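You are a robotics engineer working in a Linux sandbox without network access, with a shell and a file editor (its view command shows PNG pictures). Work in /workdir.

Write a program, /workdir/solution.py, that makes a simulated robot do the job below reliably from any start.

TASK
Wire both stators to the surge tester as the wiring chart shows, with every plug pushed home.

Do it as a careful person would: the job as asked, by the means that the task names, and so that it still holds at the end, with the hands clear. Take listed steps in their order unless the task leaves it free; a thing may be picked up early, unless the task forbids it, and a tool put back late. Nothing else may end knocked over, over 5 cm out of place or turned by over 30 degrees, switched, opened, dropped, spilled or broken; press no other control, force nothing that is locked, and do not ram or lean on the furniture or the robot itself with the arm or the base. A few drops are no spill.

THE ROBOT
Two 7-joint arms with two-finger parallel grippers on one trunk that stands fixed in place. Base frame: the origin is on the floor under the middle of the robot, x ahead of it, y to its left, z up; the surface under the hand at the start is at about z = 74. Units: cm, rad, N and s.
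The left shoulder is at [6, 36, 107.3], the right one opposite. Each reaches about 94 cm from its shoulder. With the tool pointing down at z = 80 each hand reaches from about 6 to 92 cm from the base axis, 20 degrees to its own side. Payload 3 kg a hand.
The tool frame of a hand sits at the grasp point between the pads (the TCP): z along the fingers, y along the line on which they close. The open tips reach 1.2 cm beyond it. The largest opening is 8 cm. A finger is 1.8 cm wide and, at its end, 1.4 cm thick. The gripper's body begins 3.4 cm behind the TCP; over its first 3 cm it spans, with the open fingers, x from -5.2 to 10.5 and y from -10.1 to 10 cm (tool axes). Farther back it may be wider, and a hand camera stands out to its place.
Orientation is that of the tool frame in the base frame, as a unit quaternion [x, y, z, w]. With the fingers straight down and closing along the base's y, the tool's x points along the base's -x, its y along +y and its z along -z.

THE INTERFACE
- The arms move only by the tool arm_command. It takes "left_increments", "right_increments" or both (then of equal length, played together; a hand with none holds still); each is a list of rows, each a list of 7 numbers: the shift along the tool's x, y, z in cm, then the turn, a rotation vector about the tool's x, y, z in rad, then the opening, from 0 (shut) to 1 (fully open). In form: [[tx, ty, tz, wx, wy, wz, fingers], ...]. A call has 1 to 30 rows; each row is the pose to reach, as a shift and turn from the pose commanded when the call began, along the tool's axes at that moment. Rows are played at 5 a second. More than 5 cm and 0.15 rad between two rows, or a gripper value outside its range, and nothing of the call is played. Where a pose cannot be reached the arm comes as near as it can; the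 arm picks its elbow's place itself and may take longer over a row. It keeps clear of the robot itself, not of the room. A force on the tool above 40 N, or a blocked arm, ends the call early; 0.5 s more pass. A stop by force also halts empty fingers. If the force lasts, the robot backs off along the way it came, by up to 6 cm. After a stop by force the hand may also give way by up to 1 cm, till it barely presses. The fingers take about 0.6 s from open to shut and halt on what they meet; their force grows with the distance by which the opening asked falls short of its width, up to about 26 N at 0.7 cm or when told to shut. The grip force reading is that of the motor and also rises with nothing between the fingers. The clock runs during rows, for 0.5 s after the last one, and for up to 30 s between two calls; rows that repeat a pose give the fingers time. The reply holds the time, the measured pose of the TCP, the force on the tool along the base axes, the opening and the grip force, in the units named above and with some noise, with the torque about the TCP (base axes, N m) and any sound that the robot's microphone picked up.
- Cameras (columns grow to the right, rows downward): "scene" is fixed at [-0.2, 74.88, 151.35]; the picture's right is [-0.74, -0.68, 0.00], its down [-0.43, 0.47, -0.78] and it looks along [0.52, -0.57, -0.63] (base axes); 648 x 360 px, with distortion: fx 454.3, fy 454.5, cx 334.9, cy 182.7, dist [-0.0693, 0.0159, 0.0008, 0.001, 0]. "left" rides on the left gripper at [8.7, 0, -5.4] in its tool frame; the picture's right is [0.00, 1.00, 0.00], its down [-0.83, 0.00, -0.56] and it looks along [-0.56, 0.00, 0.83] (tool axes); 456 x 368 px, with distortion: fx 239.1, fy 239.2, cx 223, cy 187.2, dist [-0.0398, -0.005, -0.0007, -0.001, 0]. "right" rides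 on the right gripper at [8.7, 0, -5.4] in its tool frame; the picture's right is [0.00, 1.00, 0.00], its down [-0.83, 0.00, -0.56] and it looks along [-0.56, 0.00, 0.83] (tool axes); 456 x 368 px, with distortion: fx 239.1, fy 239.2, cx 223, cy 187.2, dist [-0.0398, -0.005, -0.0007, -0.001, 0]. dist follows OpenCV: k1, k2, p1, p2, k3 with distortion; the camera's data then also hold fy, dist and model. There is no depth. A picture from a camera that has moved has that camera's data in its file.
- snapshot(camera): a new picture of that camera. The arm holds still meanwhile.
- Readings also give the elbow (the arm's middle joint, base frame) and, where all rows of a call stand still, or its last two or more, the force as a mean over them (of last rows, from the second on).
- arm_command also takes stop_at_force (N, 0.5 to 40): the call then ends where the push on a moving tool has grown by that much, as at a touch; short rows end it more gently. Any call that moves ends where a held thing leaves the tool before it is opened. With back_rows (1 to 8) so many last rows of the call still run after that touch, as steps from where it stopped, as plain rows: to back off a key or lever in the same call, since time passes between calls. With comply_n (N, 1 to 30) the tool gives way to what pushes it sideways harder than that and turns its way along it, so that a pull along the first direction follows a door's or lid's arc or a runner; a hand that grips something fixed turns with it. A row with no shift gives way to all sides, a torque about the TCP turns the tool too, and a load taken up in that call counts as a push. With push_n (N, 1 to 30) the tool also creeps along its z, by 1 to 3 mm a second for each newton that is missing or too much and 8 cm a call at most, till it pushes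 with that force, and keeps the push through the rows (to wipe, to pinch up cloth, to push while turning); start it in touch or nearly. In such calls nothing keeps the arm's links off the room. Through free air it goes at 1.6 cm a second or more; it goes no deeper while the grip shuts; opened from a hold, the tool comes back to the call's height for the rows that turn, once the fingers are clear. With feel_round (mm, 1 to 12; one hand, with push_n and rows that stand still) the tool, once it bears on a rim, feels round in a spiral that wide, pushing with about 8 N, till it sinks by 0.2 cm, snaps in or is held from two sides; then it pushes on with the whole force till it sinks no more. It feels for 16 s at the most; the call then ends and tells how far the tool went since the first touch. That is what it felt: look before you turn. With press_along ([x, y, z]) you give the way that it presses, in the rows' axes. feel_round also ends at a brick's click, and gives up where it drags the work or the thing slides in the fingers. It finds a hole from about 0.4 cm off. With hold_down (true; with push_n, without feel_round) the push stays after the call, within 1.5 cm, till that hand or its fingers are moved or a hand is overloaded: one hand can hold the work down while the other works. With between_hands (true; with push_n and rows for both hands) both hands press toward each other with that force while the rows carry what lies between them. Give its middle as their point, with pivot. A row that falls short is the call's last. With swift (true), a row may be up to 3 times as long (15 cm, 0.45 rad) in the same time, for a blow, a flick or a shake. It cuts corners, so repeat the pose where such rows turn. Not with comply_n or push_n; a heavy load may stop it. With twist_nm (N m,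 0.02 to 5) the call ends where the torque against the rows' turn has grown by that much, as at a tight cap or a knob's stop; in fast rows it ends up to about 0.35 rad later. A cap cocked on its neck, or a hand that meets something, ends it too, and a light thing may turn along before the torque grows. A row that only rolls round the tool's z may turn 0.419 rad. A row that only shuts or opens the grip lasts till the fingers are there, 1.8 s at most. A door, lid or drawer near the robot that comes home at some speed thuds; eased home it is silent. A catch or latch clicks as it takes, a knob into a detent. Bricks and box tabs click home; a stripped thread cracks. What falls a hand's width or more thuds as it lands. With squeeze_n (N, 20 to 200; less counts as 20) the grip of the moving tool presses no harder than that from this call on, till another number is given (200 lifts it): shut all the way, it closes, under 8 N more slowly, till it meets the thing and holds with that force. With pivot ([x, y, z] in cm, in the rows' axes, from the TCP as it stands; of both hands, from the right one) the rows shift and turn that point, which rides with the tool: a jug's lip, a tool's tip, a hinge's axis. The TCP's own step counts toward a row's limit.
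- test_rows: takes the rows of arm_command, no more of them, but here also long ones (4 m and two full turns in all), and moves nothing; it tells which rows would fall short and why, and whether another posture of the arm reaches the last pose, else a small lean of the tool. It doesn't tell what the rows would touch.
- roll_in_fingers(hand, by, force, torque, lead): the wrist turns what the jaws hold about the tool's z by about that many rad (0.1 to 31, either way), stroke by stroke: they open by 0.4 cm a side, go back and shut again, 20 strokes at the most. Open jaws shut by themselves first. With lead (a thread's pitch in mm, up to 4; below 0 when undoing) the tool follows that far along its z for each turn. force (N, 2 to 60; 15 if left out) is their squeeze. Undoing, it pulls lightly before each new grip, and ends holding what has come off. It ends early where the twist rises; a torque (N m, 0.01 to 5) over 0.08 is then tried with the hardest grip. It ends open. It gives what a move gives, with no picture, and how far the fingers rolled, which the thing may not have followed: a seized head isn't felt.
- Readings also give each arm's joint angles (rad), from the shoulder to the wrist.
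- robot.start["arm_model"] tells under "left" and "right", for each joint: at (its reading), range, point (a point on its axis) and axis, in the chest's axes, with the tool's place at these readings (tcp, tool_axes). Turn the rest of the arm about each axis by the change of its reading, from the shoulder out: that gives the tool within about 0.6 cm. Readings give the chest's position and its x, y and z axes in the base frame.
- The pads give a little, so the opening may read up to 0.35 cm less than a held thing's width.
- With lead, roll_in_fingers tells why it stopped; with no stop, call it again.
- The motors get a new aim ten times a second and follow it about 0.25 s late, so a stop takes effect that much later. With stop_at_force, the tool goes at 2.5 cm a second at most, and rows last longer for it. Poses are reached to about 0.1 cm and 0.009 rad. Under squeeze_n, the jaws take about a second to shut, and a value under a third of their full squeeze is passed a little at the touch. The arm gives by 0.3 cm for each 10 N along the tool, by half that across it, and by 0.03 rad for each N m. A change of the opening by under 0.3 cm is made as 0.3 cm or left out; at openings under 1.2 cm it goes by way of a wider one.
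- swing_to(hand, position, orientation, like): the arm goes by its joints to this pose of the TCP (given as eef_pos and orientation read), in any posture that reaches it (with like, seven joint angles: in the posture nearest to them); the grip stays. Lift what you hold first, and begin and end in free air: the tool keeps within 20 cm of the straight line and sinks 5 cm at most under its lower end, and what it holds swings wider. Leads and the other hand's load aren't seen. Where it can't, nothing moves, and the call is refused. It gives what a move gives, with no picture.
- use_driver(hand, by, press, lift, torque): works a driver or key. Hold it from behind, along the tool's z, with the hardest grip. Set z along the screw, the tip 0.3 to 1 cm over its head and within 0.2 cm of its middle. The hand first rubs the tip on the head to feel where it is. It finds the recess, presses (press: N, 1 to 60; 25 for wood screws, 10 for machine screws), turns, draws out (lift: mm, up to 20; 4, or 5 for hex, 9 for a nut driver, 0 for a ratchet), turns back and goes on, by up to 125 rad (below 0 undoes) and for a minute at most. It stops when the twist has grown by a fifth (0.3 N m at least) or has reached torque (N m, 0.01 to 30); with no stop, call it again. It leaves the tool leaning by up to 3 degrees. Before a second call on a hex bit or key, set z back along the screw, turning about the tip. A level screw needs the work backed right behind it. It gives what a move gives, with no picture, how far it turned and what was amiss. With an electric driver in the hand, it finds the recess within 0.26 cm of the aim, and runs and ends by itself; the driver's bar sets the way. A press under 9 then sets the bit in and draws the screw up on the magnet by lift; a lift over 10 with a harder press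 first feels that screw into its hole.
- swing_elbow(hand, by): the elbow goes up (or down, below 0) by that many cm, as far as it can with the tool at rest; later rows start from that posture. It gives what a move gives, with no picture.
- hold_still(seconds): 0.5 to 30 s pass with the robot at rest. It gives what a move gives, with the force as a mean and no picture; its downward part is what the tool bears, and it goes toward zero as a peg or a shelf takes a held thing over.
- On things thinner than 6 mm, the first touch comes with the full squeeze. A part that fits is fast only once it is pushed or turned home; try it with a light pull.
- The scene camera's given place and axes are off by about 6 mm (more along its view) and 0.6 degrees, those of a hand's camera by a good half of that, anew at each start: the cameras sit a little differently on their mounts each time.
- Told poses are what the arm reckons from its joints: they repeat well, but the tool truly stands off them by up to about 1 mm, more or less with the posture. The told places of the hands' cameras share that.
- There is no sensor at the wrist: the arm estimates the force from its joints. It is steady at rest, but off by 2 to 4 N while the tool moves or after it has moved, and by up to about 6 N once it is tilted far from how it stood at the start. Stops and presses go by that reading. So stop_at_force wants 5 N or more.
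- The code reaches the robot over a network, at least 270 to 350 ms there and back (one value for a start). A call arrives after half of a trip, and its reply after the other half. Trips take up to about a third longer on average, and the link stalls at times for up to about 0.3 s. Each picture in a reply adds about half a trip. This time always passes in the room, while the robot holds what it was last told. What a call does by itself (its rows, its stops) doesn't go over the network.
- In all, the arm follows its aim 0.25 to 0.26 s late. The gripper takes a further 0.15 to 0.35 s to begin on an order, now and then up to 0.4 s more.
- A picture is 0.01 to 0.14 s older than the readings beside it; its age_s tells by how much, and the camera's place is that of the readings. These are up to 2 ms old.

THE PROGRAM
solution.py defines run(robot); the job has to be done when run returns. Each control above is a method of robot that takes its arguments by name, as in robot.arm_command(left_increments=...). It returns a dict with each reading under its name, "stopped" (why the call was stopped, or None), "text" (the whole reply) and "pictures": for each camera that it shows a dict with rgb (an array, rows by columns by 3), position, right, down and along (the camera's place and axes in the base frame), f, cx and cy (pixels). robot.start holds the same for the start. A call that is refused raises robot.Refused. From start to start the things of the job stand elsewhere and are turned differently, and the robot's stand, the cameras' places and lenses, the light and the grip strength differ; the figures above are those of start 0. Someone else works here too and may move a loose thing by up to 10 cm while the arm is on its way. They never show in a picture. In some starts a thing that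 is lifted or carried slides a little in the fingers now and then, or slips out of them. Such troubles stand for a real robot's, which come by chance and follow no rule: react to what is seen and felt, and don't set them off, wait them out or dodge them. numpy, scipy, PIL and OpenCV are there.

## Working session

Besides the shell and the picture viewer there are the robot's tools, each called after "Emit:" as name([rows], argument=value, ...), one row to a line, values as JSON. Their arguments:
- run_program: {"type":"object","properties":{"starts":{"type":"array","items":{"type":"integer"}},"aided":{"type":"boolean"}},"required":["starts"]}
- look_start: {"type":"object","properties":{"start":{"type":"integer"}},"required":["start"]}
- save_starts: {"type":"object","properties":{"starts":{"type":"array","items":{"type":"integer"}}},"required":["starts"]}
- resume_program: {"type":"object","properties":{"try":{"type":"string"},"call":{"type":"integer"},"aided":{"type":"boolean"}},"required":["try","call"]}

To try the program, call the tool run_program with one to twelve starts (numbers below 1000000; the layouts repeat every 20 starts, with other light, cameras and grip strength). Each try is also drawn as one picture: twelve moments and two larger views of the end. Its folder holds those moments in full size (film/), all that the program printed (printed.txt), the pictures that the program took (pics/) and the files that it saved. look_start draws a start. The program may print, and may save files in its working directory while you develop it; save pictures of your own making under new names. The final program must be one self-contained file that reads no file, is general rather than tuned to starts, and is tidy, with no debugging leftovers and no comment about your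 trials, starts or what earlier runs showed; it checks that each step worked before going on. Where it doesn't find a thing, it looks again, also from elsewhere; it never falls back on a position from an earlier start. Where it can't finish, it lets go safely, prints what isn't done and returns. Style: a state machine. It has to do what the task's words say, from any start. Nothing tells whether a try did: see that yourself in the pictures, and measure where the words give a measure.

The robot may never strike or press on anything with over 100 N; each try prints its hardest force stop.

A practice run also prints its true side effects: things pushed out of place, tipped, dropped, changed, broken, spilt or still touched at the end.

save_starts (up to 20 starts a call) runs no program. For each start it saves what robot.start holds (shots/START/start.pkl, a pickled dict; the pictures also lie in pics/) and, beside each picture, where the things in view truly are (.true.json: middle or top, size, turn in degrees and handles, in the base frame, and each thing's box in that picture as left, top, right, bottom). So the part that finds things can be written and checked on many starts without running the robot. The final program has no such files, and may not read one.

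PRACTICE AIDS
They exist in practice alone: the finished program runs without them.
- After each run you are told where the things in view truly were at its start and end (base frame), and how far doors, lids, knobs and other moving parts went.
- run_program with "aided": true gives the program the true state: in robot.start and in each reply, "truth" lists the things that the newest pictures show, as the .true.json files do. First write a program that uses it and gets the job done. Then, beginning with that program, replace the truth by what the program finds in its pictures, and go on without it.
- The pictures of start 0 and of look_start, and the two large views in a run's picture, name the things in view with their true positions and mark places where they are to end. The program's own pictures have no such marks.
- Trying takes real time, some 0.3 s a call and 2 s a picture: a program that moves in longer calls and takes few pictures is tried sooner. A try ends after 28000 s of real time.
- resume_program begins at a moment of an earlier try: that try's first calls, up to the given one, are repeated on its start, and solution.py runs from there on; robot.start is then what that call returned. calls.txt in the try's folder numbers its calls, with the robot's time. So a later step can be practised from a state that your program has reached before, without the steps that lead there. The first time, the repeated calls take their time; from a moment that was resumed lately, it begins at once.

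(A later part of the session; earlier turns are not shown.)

View /tmp/m.png

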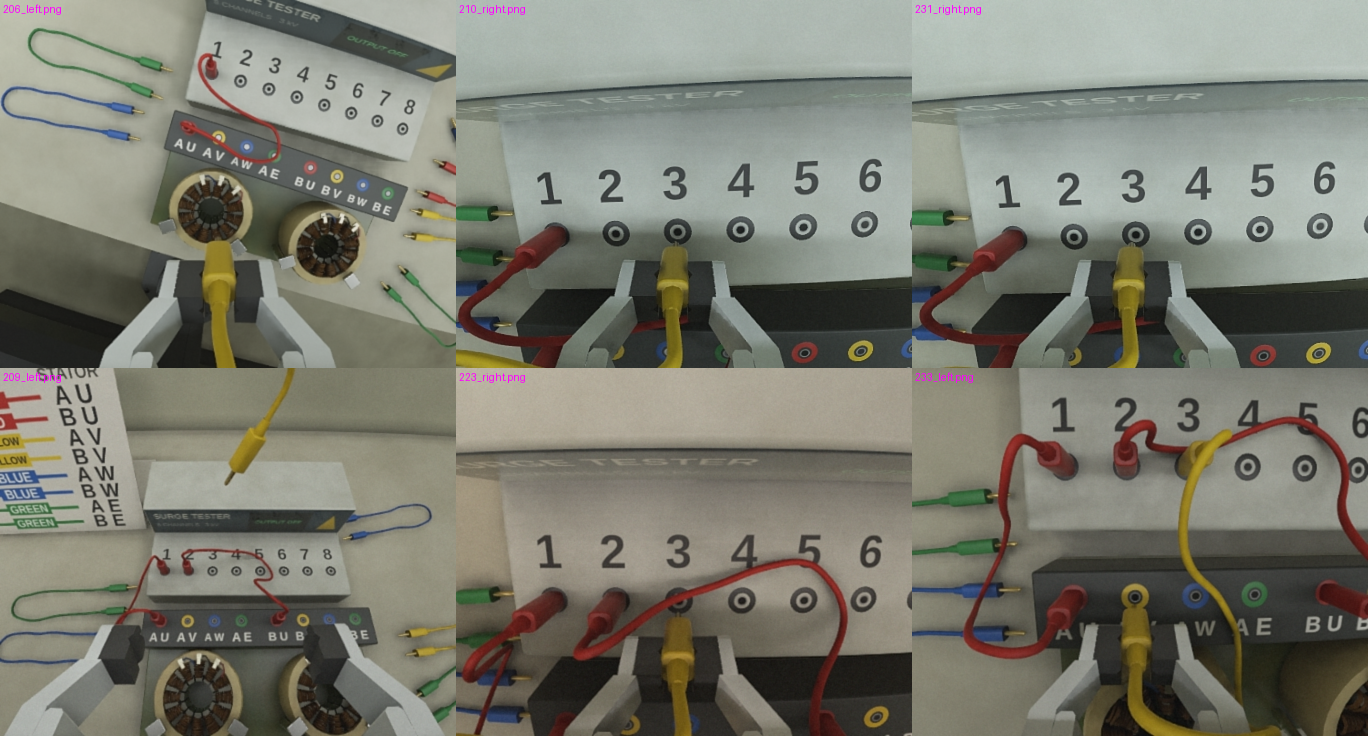

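```bash
cd /workdir; sed -n '/^46 92/,/^80 /p;/^139 252/,/^160 /p' runs/013_start9/log.txt | grep -v "pic c\|take_stock" | sed 's/array//; s/  */ /g' | cut -c1-170 | head -50; grep rows runs/013_start9/log.txt
```

```text
46 92 hanging [58.42 1.46 99.63] ax[ 0. -0.06 -1. ] s0.91 ('centre', ([58.43, 1.44, 99.23]), ([58.5, 1.5, 99.1], 3))
46 92 located [58.19 1.19 99.92] ax[ 0.07 0. -1. ] s0.73 ('centre', ([58.21, 1.19, 99.52]), 'tilt 4', ([58.5, 1.5, 99.1], 3))
48 96 hanging [58.08 1.69 98.69] ax[ 0.26 -0.05 -0.96] s0.63 ('centre', ([58.18, 1.67, 98.3 ]), ([58.5, 1.7, 99.1], 3))
49 98 grip right 0 -> 1.24 29.1 [ 58.2 0.11 100.8 ] F [-0.3 1.5 -0.4]
50 98 held right [0.91 0. 1.3 ] ax[-0.55 -0. 0.83] s0.67 w 1.24 ('centre', ([59.45, 0.76, 99.73]), 'tilt 4', ([59.2, 0.6, 99.1], 0))
51 100 grip right 7 -> 6.95 0.0 [ 58.2 0.11 100.8 ] F [-0.6 1.5 -0.6]
53 102 hanging [59.14 1.61 99.46] ax[ 0.04 -0.08 -1. ] s0.64 ('centre', ([59.15, 1.58, 99.06]), ([59.2, 1.6, 99.1], 3))
54 104 grip right 0 -> 1.24 29.0 [ 59.26 0.64 101.04] F [-2.3 1.4 0.9]
55 104 held right [0.64 0.03 1.2 ] ax[-0.51 0.01 0.86] s0.56 w 1.24 ('centre', ([60.18, 1.08, 99.81]), 'tilt 7', ([59.9, 0.9, 99.1], 1))
56 106 grip right 7 -> 6.97 0.1 [ 59.26 0.64 101.04] F [-2.2 1.3 0.7]
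58 108 hanging [59.56 1.75 98.84] ax[ 0.21 -0.03 -0.98] s0.67 ('centre', ([59.65, 1.74, 98.45]), ([60.0, 1.8, 99.1], 3))
60 112 grip right 0 -> 1.27 29.0 [ 59.82 0.61 101.17] F [-0.7 2.8 -1.2]
61 112 held right [ 0.55 -0.04 1.46] ax[-0.51 -0.01 0.86] s0.54 w 1.27 ('centre', ([60.73, 1.13, 99.66]), 'tilt 7', ([60.5, 1.0, 99.1], 1))
62 114 grip right 7 -> 6.96 0.1 [ 59.81 0.61 101.17] F [-0.8 2.9 -1. ]
62 114 FAILURE the hanging plug could not be gripped
63 116 STATE take_hanging (0, 0, 'red')
65 118 hanging [58.94 1.73 99.57] ax[ 0.01 -0.04 -1. ] s0.87 ('centre', ([58.95, 1.71, 99.17]), ([59.0, 1.7, 99.1], 3))
67 120 hanging [58.9 1.71 99.61] ax[ 0.02 -0.04 -1. ] s0.89 ('centre', ([58.91, 1.7 , 99.21]), ([59.0, 1.7, 99.1], 3))
69 123 hanging [58.62 1.69 99.58] ax[ 0.02 -0.05 -1. ] s0.90 ('centre', ([58.62, 1.67, 99.18]), ([58.7, 1.7, 99.1], 3))
69 123 located [58.56 1.62 99.69] ax[ 0.03 -0.04 -1. ] s0.68 ('centre', ([58.57, 1.6 , 99.29]), 'tilt 3', ([58.7, 1.7, 99.1], 3))
71 126 hanging [58.68 1.78 99.65] ax[ 0.02 -0.03 -1. ] s0.87 ('centre', ([58.69, 1.77, 99.25]), ([58.5, 1.7, 99.1], 2))
72 129 grip right 0 -> 1.15 29.3 [ 58.26 0.58 100.65] F [-1.8 1.2 1.1]
73 129 held right [-0.03 -0.06 1.26] ax[-0.44 -0.01 0.9 ] s0.75 w 1.15 ('centre', ([58.82, 0.69, 99.12]), 'tilt 1', ([58.7, 0.6, 99.1], 1))
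73 129 STATE hand_over (0, 0, 'red')
76 142 grip left 7 -> 6.99 0.1 [ 53. 3.97 104.59] F [-4.6 -0.2 0.7]
76 142 STATE take_hanging (0, 0, 'red')
78 143 hanging [ 59.36 2.85 103.09] ax[ 0.38 0.25 -0.89] s0.92 ('centre', ([ 59.51, 2.95, 102.73]), None)
139 252 hanging [ 58.56 2.73 100.09] ax[ 0.02 -0.05 -1. ] s0.93 ('centre', ([58.56, 2.71, 99.69]), ([58.7, 2.8, 99.6], 3))
139 252 located [ 58.27 2.41 100.41] ax[ 0.09 0.02 -1. ] s0.72 ('centre', ([ 58.3 , 2.41, 100.01]), 'tilt 5', ([58.7, 2.8, 99.6], 3))
141 255 hanging [58.31 2.98 99.14] ax[ 0.27 -0.04 -0.96] s0.54 ('centre', ([58.42, 2.97, 98.75]), ([58.7, 2.9, 99.6], 3))
143 258 grip right 0 -> 1.26 29.1 [ 58.43 1.74 101.26] F [-1.6 1.2 0. ]
144 258 held right [0.32 0.05 1.57] ax[-0.5 0.02 0.87] s0.46 w 1.26 ('centre', ([59.4 , 2.2 , 99.66]), 'tilt 1', ([59.3, 2.2, 99.6], 0))
145 261 grip right 7 -> 6.97 0.1 [ 58.43 1.75 101.26] F [-1.8 1.3 -0.1]
145 261 FAILURE the hanging plug could not be gripped
146 264 STATE take_hanging (2, 1, 'yellow')
148 266 hanging [ 57.62 2.72 101.03] ax[ 0.18 0.02 -0.98] s0.86 ('centre', ([ 57.7 , 2.73, 100.63]), ([58.7, 2.9, 99.6], 3))
150 268 hanging [ 57.44 2.68 101.21] ax[ 0.2 0.03 -0.98] s0.86 ('centre', ([ 57.52, 2.7 , 100.82]), ([58.7, 2.9, 99.6], 3))
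152 270 hanging [ 58.62 2.86 100.02] ax[ 0. -0.06 -1. ] s0.90 ('centre', ([58.62, 2.84, 99.63]), ([58.7, 2.9, 99.6], 3))
152 270 located [58.72 2.96 99.92] ax[-0. -0.05 -1. ] s0.80 ('centre', ([58.72, 2.94, 99.52]), 'tilt 3', ([58.7, 2.9, 99.6], 3))
154 274 hanging [ 58.84 2.92 100.03] ax[ 0.03 -0.04 -1. ] s0.76 ('centre', ([58.86, 2.91, 99.63]), ([58.8, 2.9, 99.6], 2))
155 276 grip right 0 -> 1.12 29.2 [ 58.29 1.96 100.81] F [-2.1 3.1 0.3]
156 276 held right [-0.13 -0.04 1.1 ] ax[-0.39 0.02 0.92] s0.76 w 1.12 ('centre', ([58.68, 1.97, 99.37]), 'tilt 3', ([58.7, 1.9, 99.5], 1))
156 276 STATE hand_over (2, 1, 'yellow')
159 288 grip left 7 -> 7.02 0.1 [ 52.96 3.96 104.57] F [-4.2 -0.7 -0.9]
159 288 STATE take_hanging (2, 1, 'yellow')
161 290 hanging [ 59.74 2.2 102.58] ax[-0.04 0.42 -0.91] s0.94 ('centre', ([ 59.72, 2.37, 102.22]), ([60.1, 2.4, 102.0], 26))
163 292 hanging [ 58.69 2.33 102.66] ax[-0.02 0.41 -0.91] s0.89 ('centre', ([ 58.68, 2.5 , 102.29]), ([59.3, 2.5, 101.9], 27))
165 294 hanging [ 58.41 2.3 102.64] ax[-0.06 0.42 -0.9 ] s0.89 ('centre', ([ 58.39, 2.47, 102.28]), ([59.0, 2.4, 101.8], 27))
167 297 hanging [ 58.47 2.24 102.55] ax[-0.07 0.43 -0.9 ] s0.89 ('centre', ([ 58.44, 2.41, 102.19]), ([59.0, 2.4, 101.8], 27))
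169 299 hanging [ 58.83 2.38 102.38] ax[-0.06 0.37 -0.93] s0.91 ('centre', ([ 58.8 , 2.52, 102.01]), ([59.0, 2.3, 101.8], 27))
14 29    rows left {'tester': array([73.58, -4.93, 78.95,  0.05]), 'fixture': array([65.38, -5.04, 79.95,  0.  ])} [0.18 0.12 0.46 0.06 0.01 0.56] [177.53 182.31 173.69]
28 56    rows right {'tester': array([73.58, -4.86, 79.01,  0.05]), 'fixture': array([65.38, -4.97, 80.01,  0.  ])} [ 0.22 -0.06  0.27 -0.3  -0.26 -0.59] [184.73 195.31 188.54]
```

```bash
cd /workdir; ls; ls dev dev/parts; wc -l dev/parts/*.py dev/*.py; cat dev/parts/10_head.py dev/parts/20_camera.py
```

```text
dev
pics
runs
shots
solution.py
start0
dev:
base.py
build.py
cam.py
charts20.pkl
debug.py
exp1.py
exp2.py
exp3.py
exp4.py
kin.py
lib.py
mont.py
parts
rows20.pkl

dev/parts:
10_head.py
20_camera.py
30_sockets.py
35_chart.py
40_plugs.py
50_grasps.py
60_arms.py
70_job.py
   45 dev/parts/10_head.py
   59 dev/parts/20_camera.py
   88 dev/parts/30_sockets.py
   80 dev/parts/35_chart.py
  228 dev/parts/40_plugs.py
  103 dev/parts/50_grasps.py
  112 dev/parts/60_arms.py
  398 dev/parts/70_job.py
   61 dev/base.py
   13 dev/build.py
   34 dev/cam.py
   94 dev/debug.py
   61 dev/exp1.py
   68 dev/exp2.py
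   67 dev/exp3.py
   57 dev/exp4.py
   18 dev/kin.py
   21 dev/lib.py
   14 dev/mont.py
 1621 total
"""Wire two stators to the surge tester as the wiring chart shows."""
import cv2
import numpy as np
from scipy import ndimage
from scipy.optimize import least_squares
from scipy.spatial.transform import Rotation

UP = np.array([0.0, 0.0, 1.0])
HANDS = ("left", "right")
SIDE = {"left": 1, "right": -1}
OTHER = {"left": "right", "right": "left"}
COLOURS = ("red", "yellow", "blue", "green")

TABLE_Z = 74.0
# Sockets from left to right: their names, their places along the row and the row's height over the table.
SOCKETS = {"tester": tuple("12345678"), "fixture": ("AU", "AV", "AW", "AE", "BU", "BV", "BW", "BE")}
ALONG_ROW = {"tester": 3.8 * (3.5 - np.arange(8)),
             "fixture": np.array([13.9, 10.1, 6.3, 2.5, -2.5, -6.3, -10.1, -13.9])}
ROW_HEIGHT = {"tester": 5.0, "fixture": 6.0}
RING_RADII = {"tester": (0.47, 0.85), "fixture": (0.46, 0.9)}


def unit(v):
    v = np.asarray(v, float)
    return v / np.linalg.norm(v)


def turn(vector):
    return Rotation.from_rotvec(vector).as_matrix()


def heading(angle):
    return np.array([np.cos(angle), np.sin(angle), 0.0])


def pointing(yaw, lean=0.0):
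    """Tool axes with the fingers down. The camera looks toward the heading yaw and is raised by lean (degrees)."""
    return Rotation.from_euler("ZY", [yaw, lean], degrees=True).as_matrix() @ np.diag([-1.0, 1.0, -1.0])


def axes_along(z, x):
    """Axes with the given z, and with their x as near as can be to the given one."""
    z = unit(z)
    x = unit(np.asarray(x, float) - z * (z @ x))
    return np.column_stack([x, np.cross(z, x), z])


# ---------------------------------------------------------------- cameras

class View:
    """A picture with its camera. mount_error is the camera's shift and turn on its mount, in its own axes."""

    def __init__(self, picture, hand=None, mount_error=np.zeros(6)):
        self.hand = hand
        self.rgb = np.asarray(picture["rgb"], np.float32)
        u, _, vt = np.linalg.svd(np.column_stack([picture["right"], picture["down"], picture["along"]]))
        self.told = np.array(picture["position"], float), u @ vt
        self.focal = np.array([picture["f"], picture.get("fy", picture["f"])])
        self.centre = np.array([picture["cx"], picture["cy"]])
        self.dist = np.array(picture.get("dist", np.zeros(5)), float)
        self.correct(mount_error)

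    def correct(self, mount_error):
        position, axes = self.told
        self.position, self.axes = position + axes @ mount_error[:3], axes @ turn(mount_error[3:])

    def project(self, points):
        """Pixels of points in the base frame; points out of the field of view go far outside the picture."""
        local = (np.asarray(points, float) - self.position) @ self.axes
        depth = np.maximum(local[..., 2], 1e-3)
        x, y = local[..., 0] / depth, local[..., 1] / depth
        r2 = np.minimum(x * x + y * y, 2.5)
        k1, k2, p1, p2, k3 = self.dist
        gain = 1 + r2 * (k1 + r2 * (k2 + r2 * k3))
        u = x * gain + 2 * p1 * x * y + p2 * (r2 + 2 * x * x)
        v = y * gain + p1 * (r2 + 2 * y * y) + 2 * p2 * x * y
        return np.clip(np.stack([u, v], -1) * self.focal + self.centre, -5000, 5000)

    def ray(self, pixels):
        pixels = np.asarray(pixels, float)
        matrix = np.array([[self.focal[0], 0, self.centre[0]], [0, self.focal[1], self.centre[1]], [0, 0, 1]])
        flat = cv2.undistortPoints(pixels.reshape(-1, 1, 2), matrix, self.dist).reshape(-1, 2)
        rays = np.c_[flat, np.ones(len(flat))] @ self.axes.T
        return (rays / np.linalg.norm(rays, axis=1)[:, None]).reshape(pixels.shape[:-1] + (3,))

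    def at_height(self, pixels, z):
        rays = self.ray(pixels)
        return self.position + rays * ((z - self.position[2]) / rays[..., 2])[..., None]

    def sees(self, points, margin=3):
        pixels = self.project(points)
        return np.all((pixels > margin) & (pixels < np.array(self.rgb.shape[1::-1]) - 1 - margin), axis=-1)

    def sample(self, points, image=None):
        """The picture's values at a two-dimensional array of points."""
        pixels = self.project(points).astype(np.float32)
        return cv2.remap(self.rgb if image is None else image, pixels[..., 0], pixels[..., 1], cv2.INTER_LINEAR)


def level_grid(centre, half_x, half_y, step):
    """Points of a level rectangle, indexed by x, then y."""
    nx, ny = int(round(half_x / step)), int(round(half_y / step))
    x, y = np.meshgrid(np.arange(-nx, nx + 1) * step, np.arange(-ny, ny + 1) * step, indexing="ij")
    return np.asarray(centre, float) + np.stack([x, y, np.zeros_like(x)], -1)
```

```bash
cd /workdir; cat dev/parts/60_arms.py; cat dev/build.py dev/debug.py
```

```text
# ---------------------------------------------------------------- arms

def split_yaw(hand, axes):
    """The tool's yaw, counted so that it doesn't pass the end of the wrist's range, and the rest of its turn."""
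    yaw = np.arctan2(-axes[0, 1], axes[1, 1])
    middle = -SIDE[hand] * np.radians(55)
    yaw = middle + (yaw - middle + np.pi) % (2 * np.pi) - np.pi
    return yaw, turn(-yaw * UP) @ axes


def between(hand, start, end, part):
    """The pose that lies this part of the way from one pose to another."""
    (yaw0, rest0), (yaw1, rest1) = split_yaw(hand, start[1]), split_yaw(hand, end[1])
    if angle_between(start[1], end[1]) < 1.75 and abs(yaw1 - yaw0) < np.pi:
        yaw0, rest0, yaw1, rest1 = 0, start[1], 0, end[1]
    rest = rest0 @ turn(part * Rotation.from_matrix(rest0.T @ rest1).as_rotvec())
    return start[0] + part * (end[0] - start[0]), turn((yaw0 + part * (yaw1 - yaw0)) * UP) @ rest


def angle_between(axes, other):
    return Rotation.from_matrix(axes.T @ other).magnitude()


class Interrupted(Exception):
    """A move ended early: the hand met something, or what it held has left it."""


class Arms:
    """Both arms and their cameras."""

    def __init__(self, robot):
        self.robot, self.reading = robot, robot.start
        self.opening = {hand: robot.start[f"{hand}_gripper_width"] for hand in HANDS}
        self.mount_error = {hand: np.zeros(6) for hand in HANDS}

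    def pose(self, hand):
        return (np.array(self.reading[f"{hand}_eef_pos"]),
                Rotation.from_quat(self.reading[f"{hand}_orientation"]).as_matrix())

    def force(self, hand):
        return np.array(self.reading[f"{hand}_contact_force"])

    def width(self, hand):
        return self.reading[f"{hand}_gripper_width"]

    def look(self, hand):
        return View(self.robot.snapshot(camera=hand)["pictures"][hand], hand, self.mount_error[hand])

    def row(self, hand, pose):
        position, axes = self.pose(hand)
        return [*((pose[0] - position) @ axes), *Rotation.from_matrix(axes.T @ pose[1]).as_rotvec(),
                float(np.clip(self.opening[hand] / 8, 0, 1))]

    def move(self, step=4.5, guard=None, **paths):
        """Lead one hand or both through lists of poses, leg by leg in step. A push of guard newtons interrupts it."""
        last, track = {hand: self.pose(hand) for hand in paths}, []
        for leg in range(max(map(len, paths.values()))):
            goal = {hand: path[min(leg, len(path) - 1)] for hand, path in paths.items()}
            count = max(self.rows_needed(hand, last[hand], goal[hand], step) for hand in paths)
            track += [{hand: between(hand, last[hand], goal[hand], (k + 1) / count) for hand in paths}
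                      for k in range(count)]
            last = goal
        while track:
            rows = {hand: np.array([self.row(hand, poses[hand]) for poses in track[:30]]) for hand in paths}
            steps = np.array([np.diff(r[:, :6], axis=0, prepend=0) for r in rows.values()])
            if self.too_long(steps[:, 0]).any():
                track.insert(0, {hand: between(hand, self.pose(hand), track[0][hand], 0.5) for hand in paths})
                continue
            count = int(np.argmax(np.r_[self.too_long(steps).any(0), True]))
            self.play({hand: r[:count] for hand, r in rows.items()}, guard)
            track = track[count:]

    @staticmethod
    def too_long(steps):
        return (np.linalg.norm(steps[..., :3], axis=-1) > 4.9) | (np.linalg.norm(steps[..., 3:], axis=-1) > 0.148)

    @staticmethod
    def rows_needed(hand, start, end, step):
        turning = angle_between(start[1], between(hand, start, end, 0.1)[1]) * 10
        return max(1, int(np.ceil(max(np.linalg.norm(end[0] - start[0]) / step, turning / 0.12))))

    def play(self, rows, guard=None):
        order = {f"{hand}_increments": np.asarray(r).tolist() for hand, r in rows.items()}
        self.reading = self.robot.arm_command(**order, **({"stop_at_force": guard} if guard else {}))
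        if self.reading["stopped"]:
            raise Interrupted(self.reading["stopped"])

    def shift(self, hand, by, step=0.3, guard=None):
        """Move a hand's aim by a short way in the base frame, whatever presses on the hand."""
        count = int(np.clip(np.ceil(np.linalg.norm(by) / step), 1, 30))
        local = by @ self.pose(hand)[1]
        self.play({hand: [[*(local * (k + 1) / count), 0, 0, 0, self.opening[hand] / 8] for k in range(count)]}, guard)

    def feel(self, hand, by, force, step=0.2):
        """Shift a hand slowly until the push on it has grown by a force. Tells whether it did."""
        try:
            self.shift(hand, by, step, force)
        except Interrupted:
            return True
        return False

    def grip(self, hand, opening):
        self.opening[hand] = opening
        self.shift(hand, np.zeros(3))

    def wait(self, seconds):
        self.reading = self.robot.hold_still(seconds=seconds)

    def heard(self, sound):
        return sound in self.reading["text"].partition("heard:")[2]
"""build.py [final] | [stop=N] [resume=run:call:state] [extra=file]"""
import sys,glob,pickle,base64,re
src=''.join(open(f).read() for f in sorted(glob.glob('/workdir/dev/parts/*.py')))
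a=dict(x.split('=') if '=' in x else (x,1) for x in sys.argv[1:])
if 'final' not in a:
    res=None
    if 'resume' in a:
        r,n,name=a['resume'].split(':'); S=pickle.load(open(glob.glob('/workdir/runs/%s*/states.pkl'%r)[0],'rb'))
        res=(int(n),name,base64.b64encode(S[int(n),name]).decode())
    names=[n for n in 'survey study_chart take_stock choose_lead pick_up hang_up take_hanging hand_over bring_down plug_in unplug inspect search lay_down put_back'.split() if 'def %s(self'%n in src]
    src+='\nRESUME=%r\nSTOP_AFTER=%s\nSTATE_NAMES=%r\n'%(res,a.get('stop',99),names)+open('/workdir/dev/debug.py').read()
    if 'extra' in a: src+=open(a['extra']).read()
compile(src,'solution','exec'); open('/workdir/solution.py','w').write(src)


# ================= practice wrapper (not part of the final program) =================
import pickle, base64, time, traceback
np.set_printoptions(precision=2, suppress=True, linewidth=200)
LOG = open('log.txt', 'w')
class Spy:
    def __init__(s, r, n0=0):
        s.r, s.n, s.start, s.Refused, s.t, s.truth = r, n0, r.start, r.Refused, 0, []
    def __getattr__(s, name):
        def call(**k):
            out = getattr(s.r, name)(**k); s.n += 1; s.t = out.get('t', s.t)
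            if 'truth' in out: s.truth = out['truth']
            if name == 'snapshot':
                s.last = 'c%03d_%s' % (s.n, k['camera']); p = out['pictures'][k['camera']]
                log('   pic', s.last)
            if out.get('stopped'): log('   STOPPED', out['stopped'][:110])
            if 'heard:' in out.get('text', ''): log('   heard', out['text'].partition('heard:')[2][:40].strip())
            return out
        return call
def log(*a):
    print('%d %.0f' % (SPY.n, SPY.t), *a, file=LOG, flush=True)
def truth_near(p, d=3):
    c = [(np.linalg.norm(np.array(t['centre']) - p), t) for t in SPY.truth if 'tilt' in t and 'plug' in t['name']]
    c = min(c, key=lambda x: x[0], default=None)
    return (c[1]['centre'], c[1]['tilt']) if c and c[0] < d else None
def show(p):
    return None if not p else '%s ax%s s%.2f' % (p.middle, p.axis, p.support)
def wrap(owner, name, after):
    f = owner[name] if isinstance(owner, dict) else getattr(owner, name)
    def g(*a, **k):
        out = f(*a, **k); after(out, *a, **k); return out
    g.__name__ = name
    owner.__setitem__(name, g) if isinstance(owner, dict) else setattr(owner, name, g)
G = globals()
wrap(G, 'find_hanging', lambda o, *a: log('   hanging', show(o), o and ('centre', o.at([0, 0, .4]), truth_near(o.middle))))
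wrap(G, 'find_chart', lambda o, *a: log('   chart', o))
wrap(G, 'read_chart', lambda o, *a: log('   wiring', o))
wrap(G, 'unbroken', lambda o, v, w, c, *a: log('   unbroken', v.hand, c, round(o, 2)) if o < .3 else None)
wrap(Job, 'measure_rows', lambda o, j, h: log('   rows', h, j.rows[h], j.arms.mount_error[h] * [1, 1, 1, 100, 100, 100], j.white[h]))
def _held(o, j, v, g):
    w = o and o.carried_by(*j.arms.pose(v.hand))
    log('   held', v.hand, show(o), 'w', j.arms.width(v.hand), o and ('centre', w.at([0, 0, .4]), 'tilt %.0f' % np.degrees(np.arccos(-w.axis[2])), truth_near(w.middle)))
wrap(Job, 'measure_held', _held)
wrap(Job, 'note_failure', lambda o, j, r: log('   FAILURE', str(r)[:100]))
wrap(Job, 'sight_socket', lambda o, j, v, e: (setattr(SPY, 'socket', o), log('   socket', e, o - j.socket(v.hand, e))))
def _shift(o, A, h, by, *a):
    if np.any(by) and h in JOB.held: log('   shift', by, 'tip', JOB.tip(h) - getattr(SPY, 'socket', 0), 'F', A.force(h), truth_near(JOB.tip(h), 5))
wrap(Arms, 'shift', _shift)
def _move(o, A, step=0, guard=None, **paths):
    for h, path in paths.items():
        p, R = A.pose(h); e, a = p - path[-1][0], np.degrees(angle_between(R, path[-1][1]))
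        if np.linalg.norm(e) > 0.5 or a > 2: log('   SHORT', h, e, '%.0f deg' % a, 'goal', path[-1][0], A.reading[h + '_joint angles'], A.reading['text'][:200].replace('\n', ' '))
wrap(Arms, 'move', _move)
wrap(Arms, 'feel', lambda o, A, h, by, *a: log('   feel', h, by, o, 'at', A.pose(h)[0], 'other', A.pose(OTHER[h])[0], 'F', A.force(h), A.force(OTHER[h]), *(('tip', JOB.tip(h) - getattr(SPY, 'socket', 0), truth_near(JOB.tip(h), 5)) if h in JOB.held else ())))
wrap(G, 'locate', lambda o, *a: log('   located', show(o), ('centre', o.at([0, 0, .4]), 'tilt %.0f' % np.degrees(np.arccos(-o.axis[2])), truth_near(o.middle))))
wrap(Arms, 'grip', lambda o, A, h, w: log('   grip', h, w, '->', A.width(h), A.reading[h + '_grip_force'], A.pose(h)[0], 'F', A.force(h)))
STATES = {}
def spy_state(name):
    f = getattr(Job, name)
    def g(j, *a):
        d = {k: v for k, v in j.__dict__.items() if k != 'arms'}
        pack = lambda x: ({'_cls': type(x).__name__, **{k: pack(v) for k, v in x.__dict__.items()}} if isinstance(x, (Plug, Grasp)) else
                          {k: pack(v) for k, v in x.items()} if isinstance(x, dict) else tuple(map(pack, x)) if isinstance(x, tuple) else x)
        STATES[SPY.n, name] = pickle.dumps((pack(d), pack(a), dict(j.arms.opening), j.arms.mount_error, {k: v for k, v in j.arms.reading.items() if k not in ('pictures', 'truth')}))
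        pickle.dump(STATES, open('states.pkl', 'wb'))
        extra = (a[0].hand, 'back', a[0].back, 'cost %.1f' % a[0].cost, a[0].pose[0], 'z', a[0].pose[1][:, 2]) if name == 'pick_up' else ''
        log('STATE', name, j.link, *extra)
        if name == 'choose_lead' and len(j.filled) >= 2 * STOP_AFTER: raise GiveUp('practice stop')
        return f(j, *a)
    setattr(Job, name, g)
for n in STATE_NAMES: spy_state(n)
def unpack(x):
    if isinstance(x, dict) and '_cls' in x:
        o = object.__new__(G[x['_cls']]); o.__dict__.update({k: unpack(v) for k, v in x.items() if k != '_cls'}); return o
    return {k: unpack(v) for k, v in x.items()} if isinstance(x, dict) else tuple(map(unpack, x)) if isinstance(x, tuple) else x
_init = Job.__init__
def run(robot):
    global SPY, JOB
    SPY = Spy(robot); t0 = time.time()
    if RESUME:
        n, name, blob = RESUME; d, a, opening, mount, reading = pickle.loads(base64.b64decode(blob))
        SPY.n = n; SPY.start = reading
    JOB = job = Job(SPY); first = job.survey
    if RESUME:
        job.__dict__.update(unpack(d)); job.arms.opening, job.arms.mount_error = opening, mount
        first = lambda: getattr(job, name)(*unpack(a))
    try:
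        job.run(first)
    except GiveUp as reason:
        print('Not done:', reason); log('GIVEUP', reason)
    except Exception:
        print(traceback.format_exc()[-900:]); log(traceback.format_exc())
    print('filled', len(job.filled), 'real', round(time.time() - t0))
```

```bash
cd /workdir; cat dev/parts/70_job.py
```

```text
# ---------------------------------------------------------------- the job

LEAN = 26
UPRIGHT = pointing(180, LEAN)
# Where a hand holds a plug for plugging in, in the tool's axes.
HELD = Plug([-0.1, 0, 1.0], UPRIGHT.T @ axes_along(-UP, heading(0)))
HAND_OVER = np.array([58.0, 0.0, 100.3])
LEAD_DROP = 39.0


class GiveUp(Exception):
    """The job can't go on."""


def plugging_pose(held, tip):
    """The tool's pose that stands a held plug upright with its tip at a place."""
    axes = turn(np.cross(UPRIGHT @ held.axis, -UP)) @ UPRIGHT
    return tip - axes @ held.tip, axes


class Job:
    """The state machine: each state is a method that returns the next one."""

    def __init__(self, robot):
        self.arms = Arms(robot)
        self.rows, self.white = {}, {}
        self.chart, self.to_do = None, []
        self.filled = {}
        self.link, self.grasp = None, None
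        self.held = {}
        self.failures = 0

    def run(self, state):
        while state:
            try:
                state = state()
            except Interrupted as reason:
                self.note_failure(reason)
                state = self.take_stock

    def note_failure(self, reason):
        self.failures += 1
        if self.failures > 8:
            raise GiveUp(str(reason))

    # ------------------------------------------------------------ what is known

    @property
    def colour(self):
        return self.link[2]

    @property
    def ends(self):
        return [("tester", self.link[0]), ("fixture", self.link[1])]

    def socket(self, hand, end):
        return socket_places(end[0], self.rows[hand][end[0]])[end[1]]

    def beside(self, hand, offset):
        """A place counted from the middle of the tester's row, with y toward the hand's own side."""
        return np.r_[self.rows[hand]["tester"][:2], 0] + np.multiply(offset, (1, SIDE[hand], 1))

    def over_leads(self, hand):
        return self.beside(hand, (-6, 24, 100)), pointing(-90 * SIDE[hand], 28)

    def obstacles(self, hand):
        return Obstacles(self.rows[hand], self.chart, self.filled)

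    def holds(self, hand):
        return self.arms.opening[hand] == 0 and self.arms.width(hand) > 0.15

    def share(self, view):
        return colour_share(view.rgb, self.white[view.hand], self.colour)

    # ------------------------------------------------------------ getting to know the bench

    def survey(self):
        for hand in HANDS:
            self.arms.opening[hand] = 8
            self.arms.move(**{OTHER[hand]: [(np.array([46, -42 * SIDE[hand], 112]), pointing(90 * SIDE[hand], 28))]})
            self.measure_rows(hand)
        return self.study_chart

    def measure_rows(self, hand):
        """Find both rows of sockets with a hand's camera, and from several sides learn how the camera sits."""
        side = SIDE[hand]
        for place in ((52, -3, 104), (60, -10, 104), (46, 8, 106), (64, 10, 108), (46, -16, 106)):
            self.arms.move(**{hand: [(np.array(place, float), pointing(-170 * side, 30))]})
            view = self.arms.look(hand)
            found = {row: search_row(view, row) for row in SOCKETS}
            if min(fit for _, fit in found.values()) > 0.74:
                break
        else:
            raise GiveUp("the sockets were not found")
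        rows = {row: pose for row, (pose, _) in found.items()}
        middle, sightings = (rows["tester"][:3] + rows["fixture"][:3]) / 2 * (1, 1, 0), []
        stations = [None, ((-5, 7, 89), 180, 30), ((-5, -7, 89), 180, 30), ((-3, 0, 95), 135, 52), ((0, 3, 94), 80, 10),
                    ((0, 0, 93), 25, 10)]
        for station in stations:
            if station:
                offset, yaw, lean = station
                self.arms.move(**{hand: [(middle + np.multiply(offset, (1, side, 1)), pointing(-yaw * side, lean))]})
                view = self.arms.look(hand)
            sightings += [(view, row, find_rings(view, row, rows[row], 1.1)) for row in SOCKETS]
            self.arms.mount_error[hand], rows, misfit = calibrate(sightings, rows)
        if misfit > 0.6 or sum(len(rings) for _, _, rings in sightings) < 30:
            raise GiveUp("the sockets could not be measured")
        self.rows[hand], self.white[hand] = rows, white_level(sightings[0][0], rows["tester"])
        self.arms.move(**{hand: [(middle + (0, 8 * side, 104), pointing(-60 * side, 20))]})

    def study_chart(self):
        for offset, lean in (((-2, 33, 106), 68), ((0, 27, 104), 76), ((-6, 38, 112), 60), ((0, -25, 112), 60)):
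            self.arms.move(left=[(self.beside("left", offset), pointing(180, lean))], right=[self.over_leads("right")])
            view = self.arms.look("left")
            self.chart, fit = find_chart(view, self.white["left"])
            wiring = fit > 0.45 and read_chart(view, self.white["left"], self.chart)
            if wiring:
                self.to_do = wiring
                return self.choose_lead
        raise GiveUp("the chart could not be read")

    # ------------------------------------------------------------ taking a lead from the table

    def take_stock(self):
        """Choose the next step by what the hands still hold."""
        self.held = {hand: plug for hand, plug in self.held.items() if self.holds(hand)}
        if self.grasp and not self.holds(self.grasp.hand):
            self.grasp = None
        holding = len(self.held) + bool(self.grasp)
        if self.link and any(end in self.filled for end in self.ends):
            return self.plug_in if holding else self.unplug
        if holding == 2:
            return self.hand_over if self.grasp else self.bring_down
        return self.hang_up if holding else self.choose_lead

    def lying_plugs(self, view, colour, centre, half):
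        obstacles = self.obstacles(view.hand)
        return [plug for plug in find_lying(view, self.white[view.hand], colour, centre, half)
                if not obstacles.hides(plug.middle, view)]

    def best_grasp(self, view, colour, plugs):
        grasps = [plan_grasp(view.hand, view, self.white[view.hand], colour, plug, self.obstacles(view.hand)) for plug in plugs]
        return min(filter(None, grasps), key=lambda grasp: grasp.cost, default=None)

    def choose_lead(self):
        if not self.to_do:
            return self.inspect
        self.arms.opening = {hand: 0.5 for hand in HANDS}
        self.arms.move(**{hand: [self.over_leads(hand)] for hand in HANDS})
        views = [self.arms.look(hand) for hand in HANDS]
        options = []
        for view in views:
            for colour in {link[2] for link in self.to_do}:
                rank, link = next((k, link) for k, link in enumerate(self.to_do) if link[2] == colour)
                plugs = self.lying_plugs(view, colour, view.at_height(view.centre, TABLE_Z), 32)
                plain = unbroken(view, self.white[view.hand], colour, *plugs[:2]) if len(plugs) > 1 else 0.0
                grasp = self.best_grasp(view, colour, plugs)
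                if grasp:
                    options.append((rank + 0.3 * grasp.cost + 40 * max(0.15 - plain, 0), link, grasp))
        if not options:
            raise GiveUp("no lead was found")
        _, self.link, grasp = min(options, key=lambda option: option[0])
        return lambda: self.pick_up(grasp)

    def pick_up(self, grasp):
        hand = grasp.hand
        self.arms.opening[hand] = grasp.opening
        position, axes = grasp.pose
        self.arms.move(**{hand: [(np.r_[position[:2], 94], axes), (position + 6 * UP, axes)]})
        view = self.arms.look(hand)
        grasp = self.best_grasp(view, self.colour, self.lying_plugs(view, self.colour, grasp.plug.middle, 4))
        if grasp:
            position, axes = grasp.pose
            self.arms.opening[hand] = grasp.opening
            self.arms.move(step=2, **{hand: [(position + 5 * UP, axes), (position + UP, axes)]})
            self.arms.move(step=0.5, **{hand: [grasp.pose]})
            self.arms.grip(hand, 0)
            if self.holds(hand):
                self.grasp = grasp
                return self.hang_up
            self.arms.grip(hand, grasp.opening)
        self.note_failure("a lead could not be picked up")
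        self.arms.move(**{hand: [(np.r_[position[:2], 94], axes)]})
        return self.choose_lead

    # ------------------------------------------------------------ getting both plugs upright into the hands

    @staticmethod
    def watching(hand, place):
        return place + (-13, 3 * SIDE[hand], 3), pointing(180, 60)

    def hang_up(self):
        """Raise the held end of the lead until the other plug hangs free in front of the other hand."""
        holder = self.grasp.hand if self.grasp else next(iter(self.held))
        taker, side = OTHER[holder], SIDE[holder]
        position, axes = self.arms.pose(holder)
        self.arms.opening[taker] = 7
        if self.grasp:
            top = HAND_OVER + (0, 2 * side, LEAD_DROP - self.grasp.back)
            outward = np.r_[min(position[0], 70), position[1], 0] + 4 * axes[:, 0] * (1, 1, 0)
            path = [(top, pointing(-90 * side, -80))]
            if position[2] < 110:
                path[:0] = [(position + 8 * UP, axes), (outward + 102 * UP, axes), (outward + 122 * UP, pointing(-90 * side, -40))]
            near = HAND_OVER + (0, side, 0)
        else:
            path = [(np.r_[position[:2], max(position[2], 112)], axes), (HAND_OVER + (0, 2 * side, 31), UPRIGHT)]
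            near = HAND_OVER + UP
        waiting = HAND_OVER + (-15, -22 * side, 9), pointing(160 * side, 45)
        self.arms.move(step=3.2, **{holder: path, taker: [waiting]})
        return lambda: self.take_hanging(taker, near)

    def watch(self, hand, near):
        """The hanging plug, seen from two sides once it has stopped swinging. None if it doesn't show."""
        white, side = self.white[hand], SIDE[hand]
        for place in (near, near + (-4, 0, 8), near + (4, -8 * side, 0), near + (-4, 8 * side, -3)):
            self.arms.move(**{hand: [self.watching(hand, place)]})
            last, missed = None, 0
            while missed < 8 and self.holds(OTHER[hand]):
                view = self.arms.look(hand)
                plug = find_hanging(view, white, self.colour, place, 12)
                if plug and last and np.linalg.norm(view.project(plug.middle) - view.project(last.middle)) < 2.5:
                    self.arms.move(step=3, **{hand: [(plug.middle + (-8, 7 * side, -1), pointing(180 - 25 * side, 50))]})
                    closer = self.arms.look(hand)
                    second = find_hanging(closer, white, self.colour, plug.middle, 5)
                    plug = second and locate([view, closer], white, self.colour, [plug, second])
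                    if plug and plug.support > 0.5:
                        return plug
                    self.arms.move(**{hand: [self.watching(hand, place)]})
                missed += 1 if plug or last else 4
                self.arms.wait(0.5 + 0.3 * missed)
                last = plug
        return None

    def take_hanging(self, hand, near):
        """Take the hanging plug upright, coming from the hand's own side so that the cord passes inside its camera."""
        plug = self.watch(hand, near)
        if plug is None:
            raise Interrupted("the hanging plug was not seen")
        level = turn(np.cross(plug.axis, -UP)) @ plug.axes
        facing = turn(((np.arctan2(level[1, 0], level[0, 0]) + np.pi / 4) % (np.pi / 2) - np.pi / 4) * UP)
        tilt = np.degrees(np.arctan2(plug.axis @ facing[:, 0], -plug.axis[2]))
        bent_back = tilt < -6
        pitch = 8 if bent_back else max(tilt, -2)
        aside = np.clip(1.2 - 4 * SIDE[hand] * plug.axis @ facing[:, 1], 0.5, 2)

        def at(x, y, z=0, more_pitch=0):
            axes = facing @ pointing(180, LEAN + pitch + more_pitch)
            return plug.middle - axes @ HELD.middle + facing @ (x, y * SIDE[hand], z), axes

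        self.arms.move(step=3, **{hand: [at(-3.7, 7), at(-3, aside + 0.3), at(0, aside)]})
        for _ in range(3):
            seen = find_hanging(self.arms.look(hand), self.white[hand], self.colour, plug.middle, 5, plug.axes)
            error = (seen.middle - plug.middle) @ facing * (1, 1, 0) if seen else np.zeros(3)
            plug = Plug(plug.middle + facing @ error, plug.axes)
            if abs(error[0]) > 0.25 or abs(error[1]) > 1.5:
                self.arms.move(step=1, **{hand: [at(0, aside)]})
            self.arms.grip(hand, 0)
            if bent_back and self.holds(hand):
                self.arms.move(**{hand: [at(0, aside, 0, min(22 - tilt, 42))]})
                self.arms.grip(hand, 7)
                self.note_failure("the cord was bent")
                return lambda: self.take_hanging(hand, plug.middle)
            held = self.holds(hand) and self.measure_held(self.arms.look(hand), HELD)
            if held and self.sits_well(hand, held):
                self.held[hand] = held
                return self.take_stock
            askew = self.arms.width(hand) > 1.24
            self.arms.grip(hand, 7)
            if askew or not held:
                break
            gripped = held.carried_by(*self.arms.pose(hand))
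            plug.middle = gripped.middle - aside * SIDE[hand] * facing[:, 1]
            pitch = max(np.degrees(np.arctan2(gripped.axis @ facing[:, 0], -gripped.axis[2])), -2)
            self.arms.move(step=1, **{hand: [at(0, aside)]})
        self.note_failure("the hanging plug could not be gripped")
        self.arms.move(step=3, **{hand: [at(-3, aside), at(-4, 5), at(-11, 5, 1)]})
        return lambda: self.take_hanging(hand, plug.middle)

    def sits_well(self, hand, held):
        """Whether a plug lies flat between the pads, near enough to where it is wanted."""
        off = held.middle - HELD.middle
        return (1.02 < self.arms.width(hand) < 1.24 and abs(off[0]) < 0.45 and -0.35 < off[2] < 0.5
                and held.axis @ HELD.axis > np.cos(np.radians(7)))

    def measure_held(self, view, guess):
        """The plug between a hand's fingers, in the tool's axes. None if it doesn't show."""
        pose, share = self.arms.pose(view.hand), self.share(view)
        fits = []
        for slide in (0, -0.6, 0.6):
            axis = guess.axis * (1, 0, 1)
            start = Plug(guess.middle * (1, 0, 1) + slide * axis, axes_along(axis, (1, 0, 0))).carried_by(*pose)
            fits.append(fit_plug([view], [share], start, [0.6, 0.06, 0.6, 0.015, 0.15, 0.15]))
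        plug = max(fits, key=lambda fit: fit.support)
        return plug.seen_from(*pose) if plug.support > 0.45 else None

    def hand_over(self):
        """The hand that picked the lead up brings its end beneath the other hand and lets it hang."""
        giver, holder = self.grasp.hand, OTHER[self.grasp.hand]
        side, back = SIDE[giver], self.grasp.back

        def at(x, y, z):
            return HAND_OVER + (x, y * side, z)

        raised, lowered = self.arms.pose(giver)[1], pointing(180, 72)
        rolling = axes_along([0.45, -0.5 * side, -0.74], [1, side, 0])
        self.arms.move(step=3, **{
            holder: [(place, UPRIGHT) for place in (at(-4, -5, 10), at(-5, -6, 17), at(-3, -7, 20), at(0, -7, 22), at(0, -5, 25), at(0, -2, 31))],
            giver: [(at(0, 9, 33 - back), raised), (at(0, 13, 20), raised), (at(-2, 13, 14), raised),
                    (at(-6, 10, 11 + back / 2), rolling), (at(-7, 6, 8 + back), lowered), (at(-5, 4, 4 + back), lowered)]})
        self.arms.grip(giver, 7)
        self.grasp = None
        return lambda: self.take_hanging(giver, at(0, 1, 1))

    # ------------------------------------------------------------ plugging in

    def bring_down(self):
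        """Bring the two hands, each with its plug, side by side."""
        lower, upper = sorted(HANDS, key=lambda hand: self.arms.pose(hand)[0][2])
        if self.arms.pose(upper)[0][2] > 115:
            self.arms.move(step=3, **{hand: [(HAND_OVER + (0, 8.5 * SIDE[hand], z), UPRIGHT)] for hand, z in ((lower, 2), (upper, 18))})
            self.arms.move(step=0.5, guard=8, **{hand: [(HAND_OVER + (0, 12.5 * SIDE[hand], z), UPRIGHT)] for hand, z in ((lower, 6), (upper, 8))})
        return self.plug_in

    def plug_in(self):
        free = [end for end in self.ends if end not in self.filled]
        end = free[0]
        if len(free) == 2:
            tester, fixture = (self.socket("left", end) for end in self.ends)
            hand = "left" if tester[1] > fixture[1] else "right"
            other, socket = OTHER[hand], self.socket(hand, end)
            self.arms.move(step=3.5, **{hand: [plugging_pose(self.held[hand], socket + 14 * UP), plugging_pose(self.held[hand], socket + 1.3 * UP)],
                                        other: [plugging_pose(self.held[other], socket + (0, 23 * SIDE[other], 14)),
                                                plugging_pose(self.held[other], socket + (-2, 23 * SIDE[other], 10))]})
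        else:
            hand = next(iter(self.held))
            socket = self.socket(hand, end)
            self.arms.move(step=3, **{hand: [plugging_pose(self.held[hand], socket + 10 * UP), plugging_pose(self.held[hand], socket + 1.3 * UP)]})
        if not self.push_home(hand, end):
            raise GiveUp("a plug would not go in")
        self.filled[end] = self.colour
        self.arms.grip(hand, 2.4)
        del self.held[hand]
        position, axes = self.arms.pose(hand)
        self.arms.move(step=3, **{hand: [(position - 4 * axes[:, 2], axes), (position + (-8, 3 * SIDE[hand], 16), axes),
                                         (position + (-10, 24 * SIDE[hand], 24), axes)]})
        if len(free) == 2:
            return self.take_stock
        self.to_do.remove(self.link)
        self.link, self.failures = None, 0
        return self.choose_lead

    def sight_socket(self, view, end):
        """A socket's place, put right by the empty rings that show around it."""
        row, pose = end[0], self.rows[view.hand][end[0]]
        places = socket_places(row, pose)
        rings = {k: pixel for k, pixel in find_rings(view, row, pose, 0.4, 0.85).items() if (row, k) not in self.filled}
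        errors = [view.at_height(pixel, pose[2]) - places[k] for k, pixel in rings.items()]
        return places[end[1]] + (np.median(errors, axis=0) if errors else 0)

    def tip(self, hand):
        return self.held[hand].carried_by(*self.arms.pose(hand)).tip

    def aim(self, hand, place):
        """Stand the held plug upright with its tip over a place, as nearly as the arm can."""
        for _ in range(3):
            self.arms.move(step=1, **{hand: [plugging_pose(self.held[hand], place)]})
            if np.linalg.norm((self.tip(hand) - place)[:2]) < 0.06:
                break

    def push_home(self, hand, end):
        for miss in ((0, 0), (0.2, 0), (-0.2, 0), (0, 0.2), (0, -0.2)):
            view = self.arms.look(hand)
            self.held[hand] = self.measure_held(view, self.held[hand]) or self.held[hand]
            socket = self.sight_socket(view, end)
            self.aim(hand, socket + (*miss, 0.6))
            self.arms.feel(hand, -2.2 * UP, 7)
            if socket[2] - self.tip(hand)[2] > 0.55 and not self.arms.heard("snap"):
                self.arms.feel(hand, -1.8 * UP, 22, 0.12)
            if self.arms.heard("snap"):
                return True
            self.arms.shift(hand, (socket[2] + 1.3 - self.tip(hand)[2]) * UP, 0.6)
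        return False

    def unplug(self):
        raise GiveUp("a plug was lost")

    def inspect(self):
        return None


def run(robot):
    job = Job(robot)
    try:
        job.run(job.survey)
    except GiveUp as reason:
        print("Not done:", reason)
```

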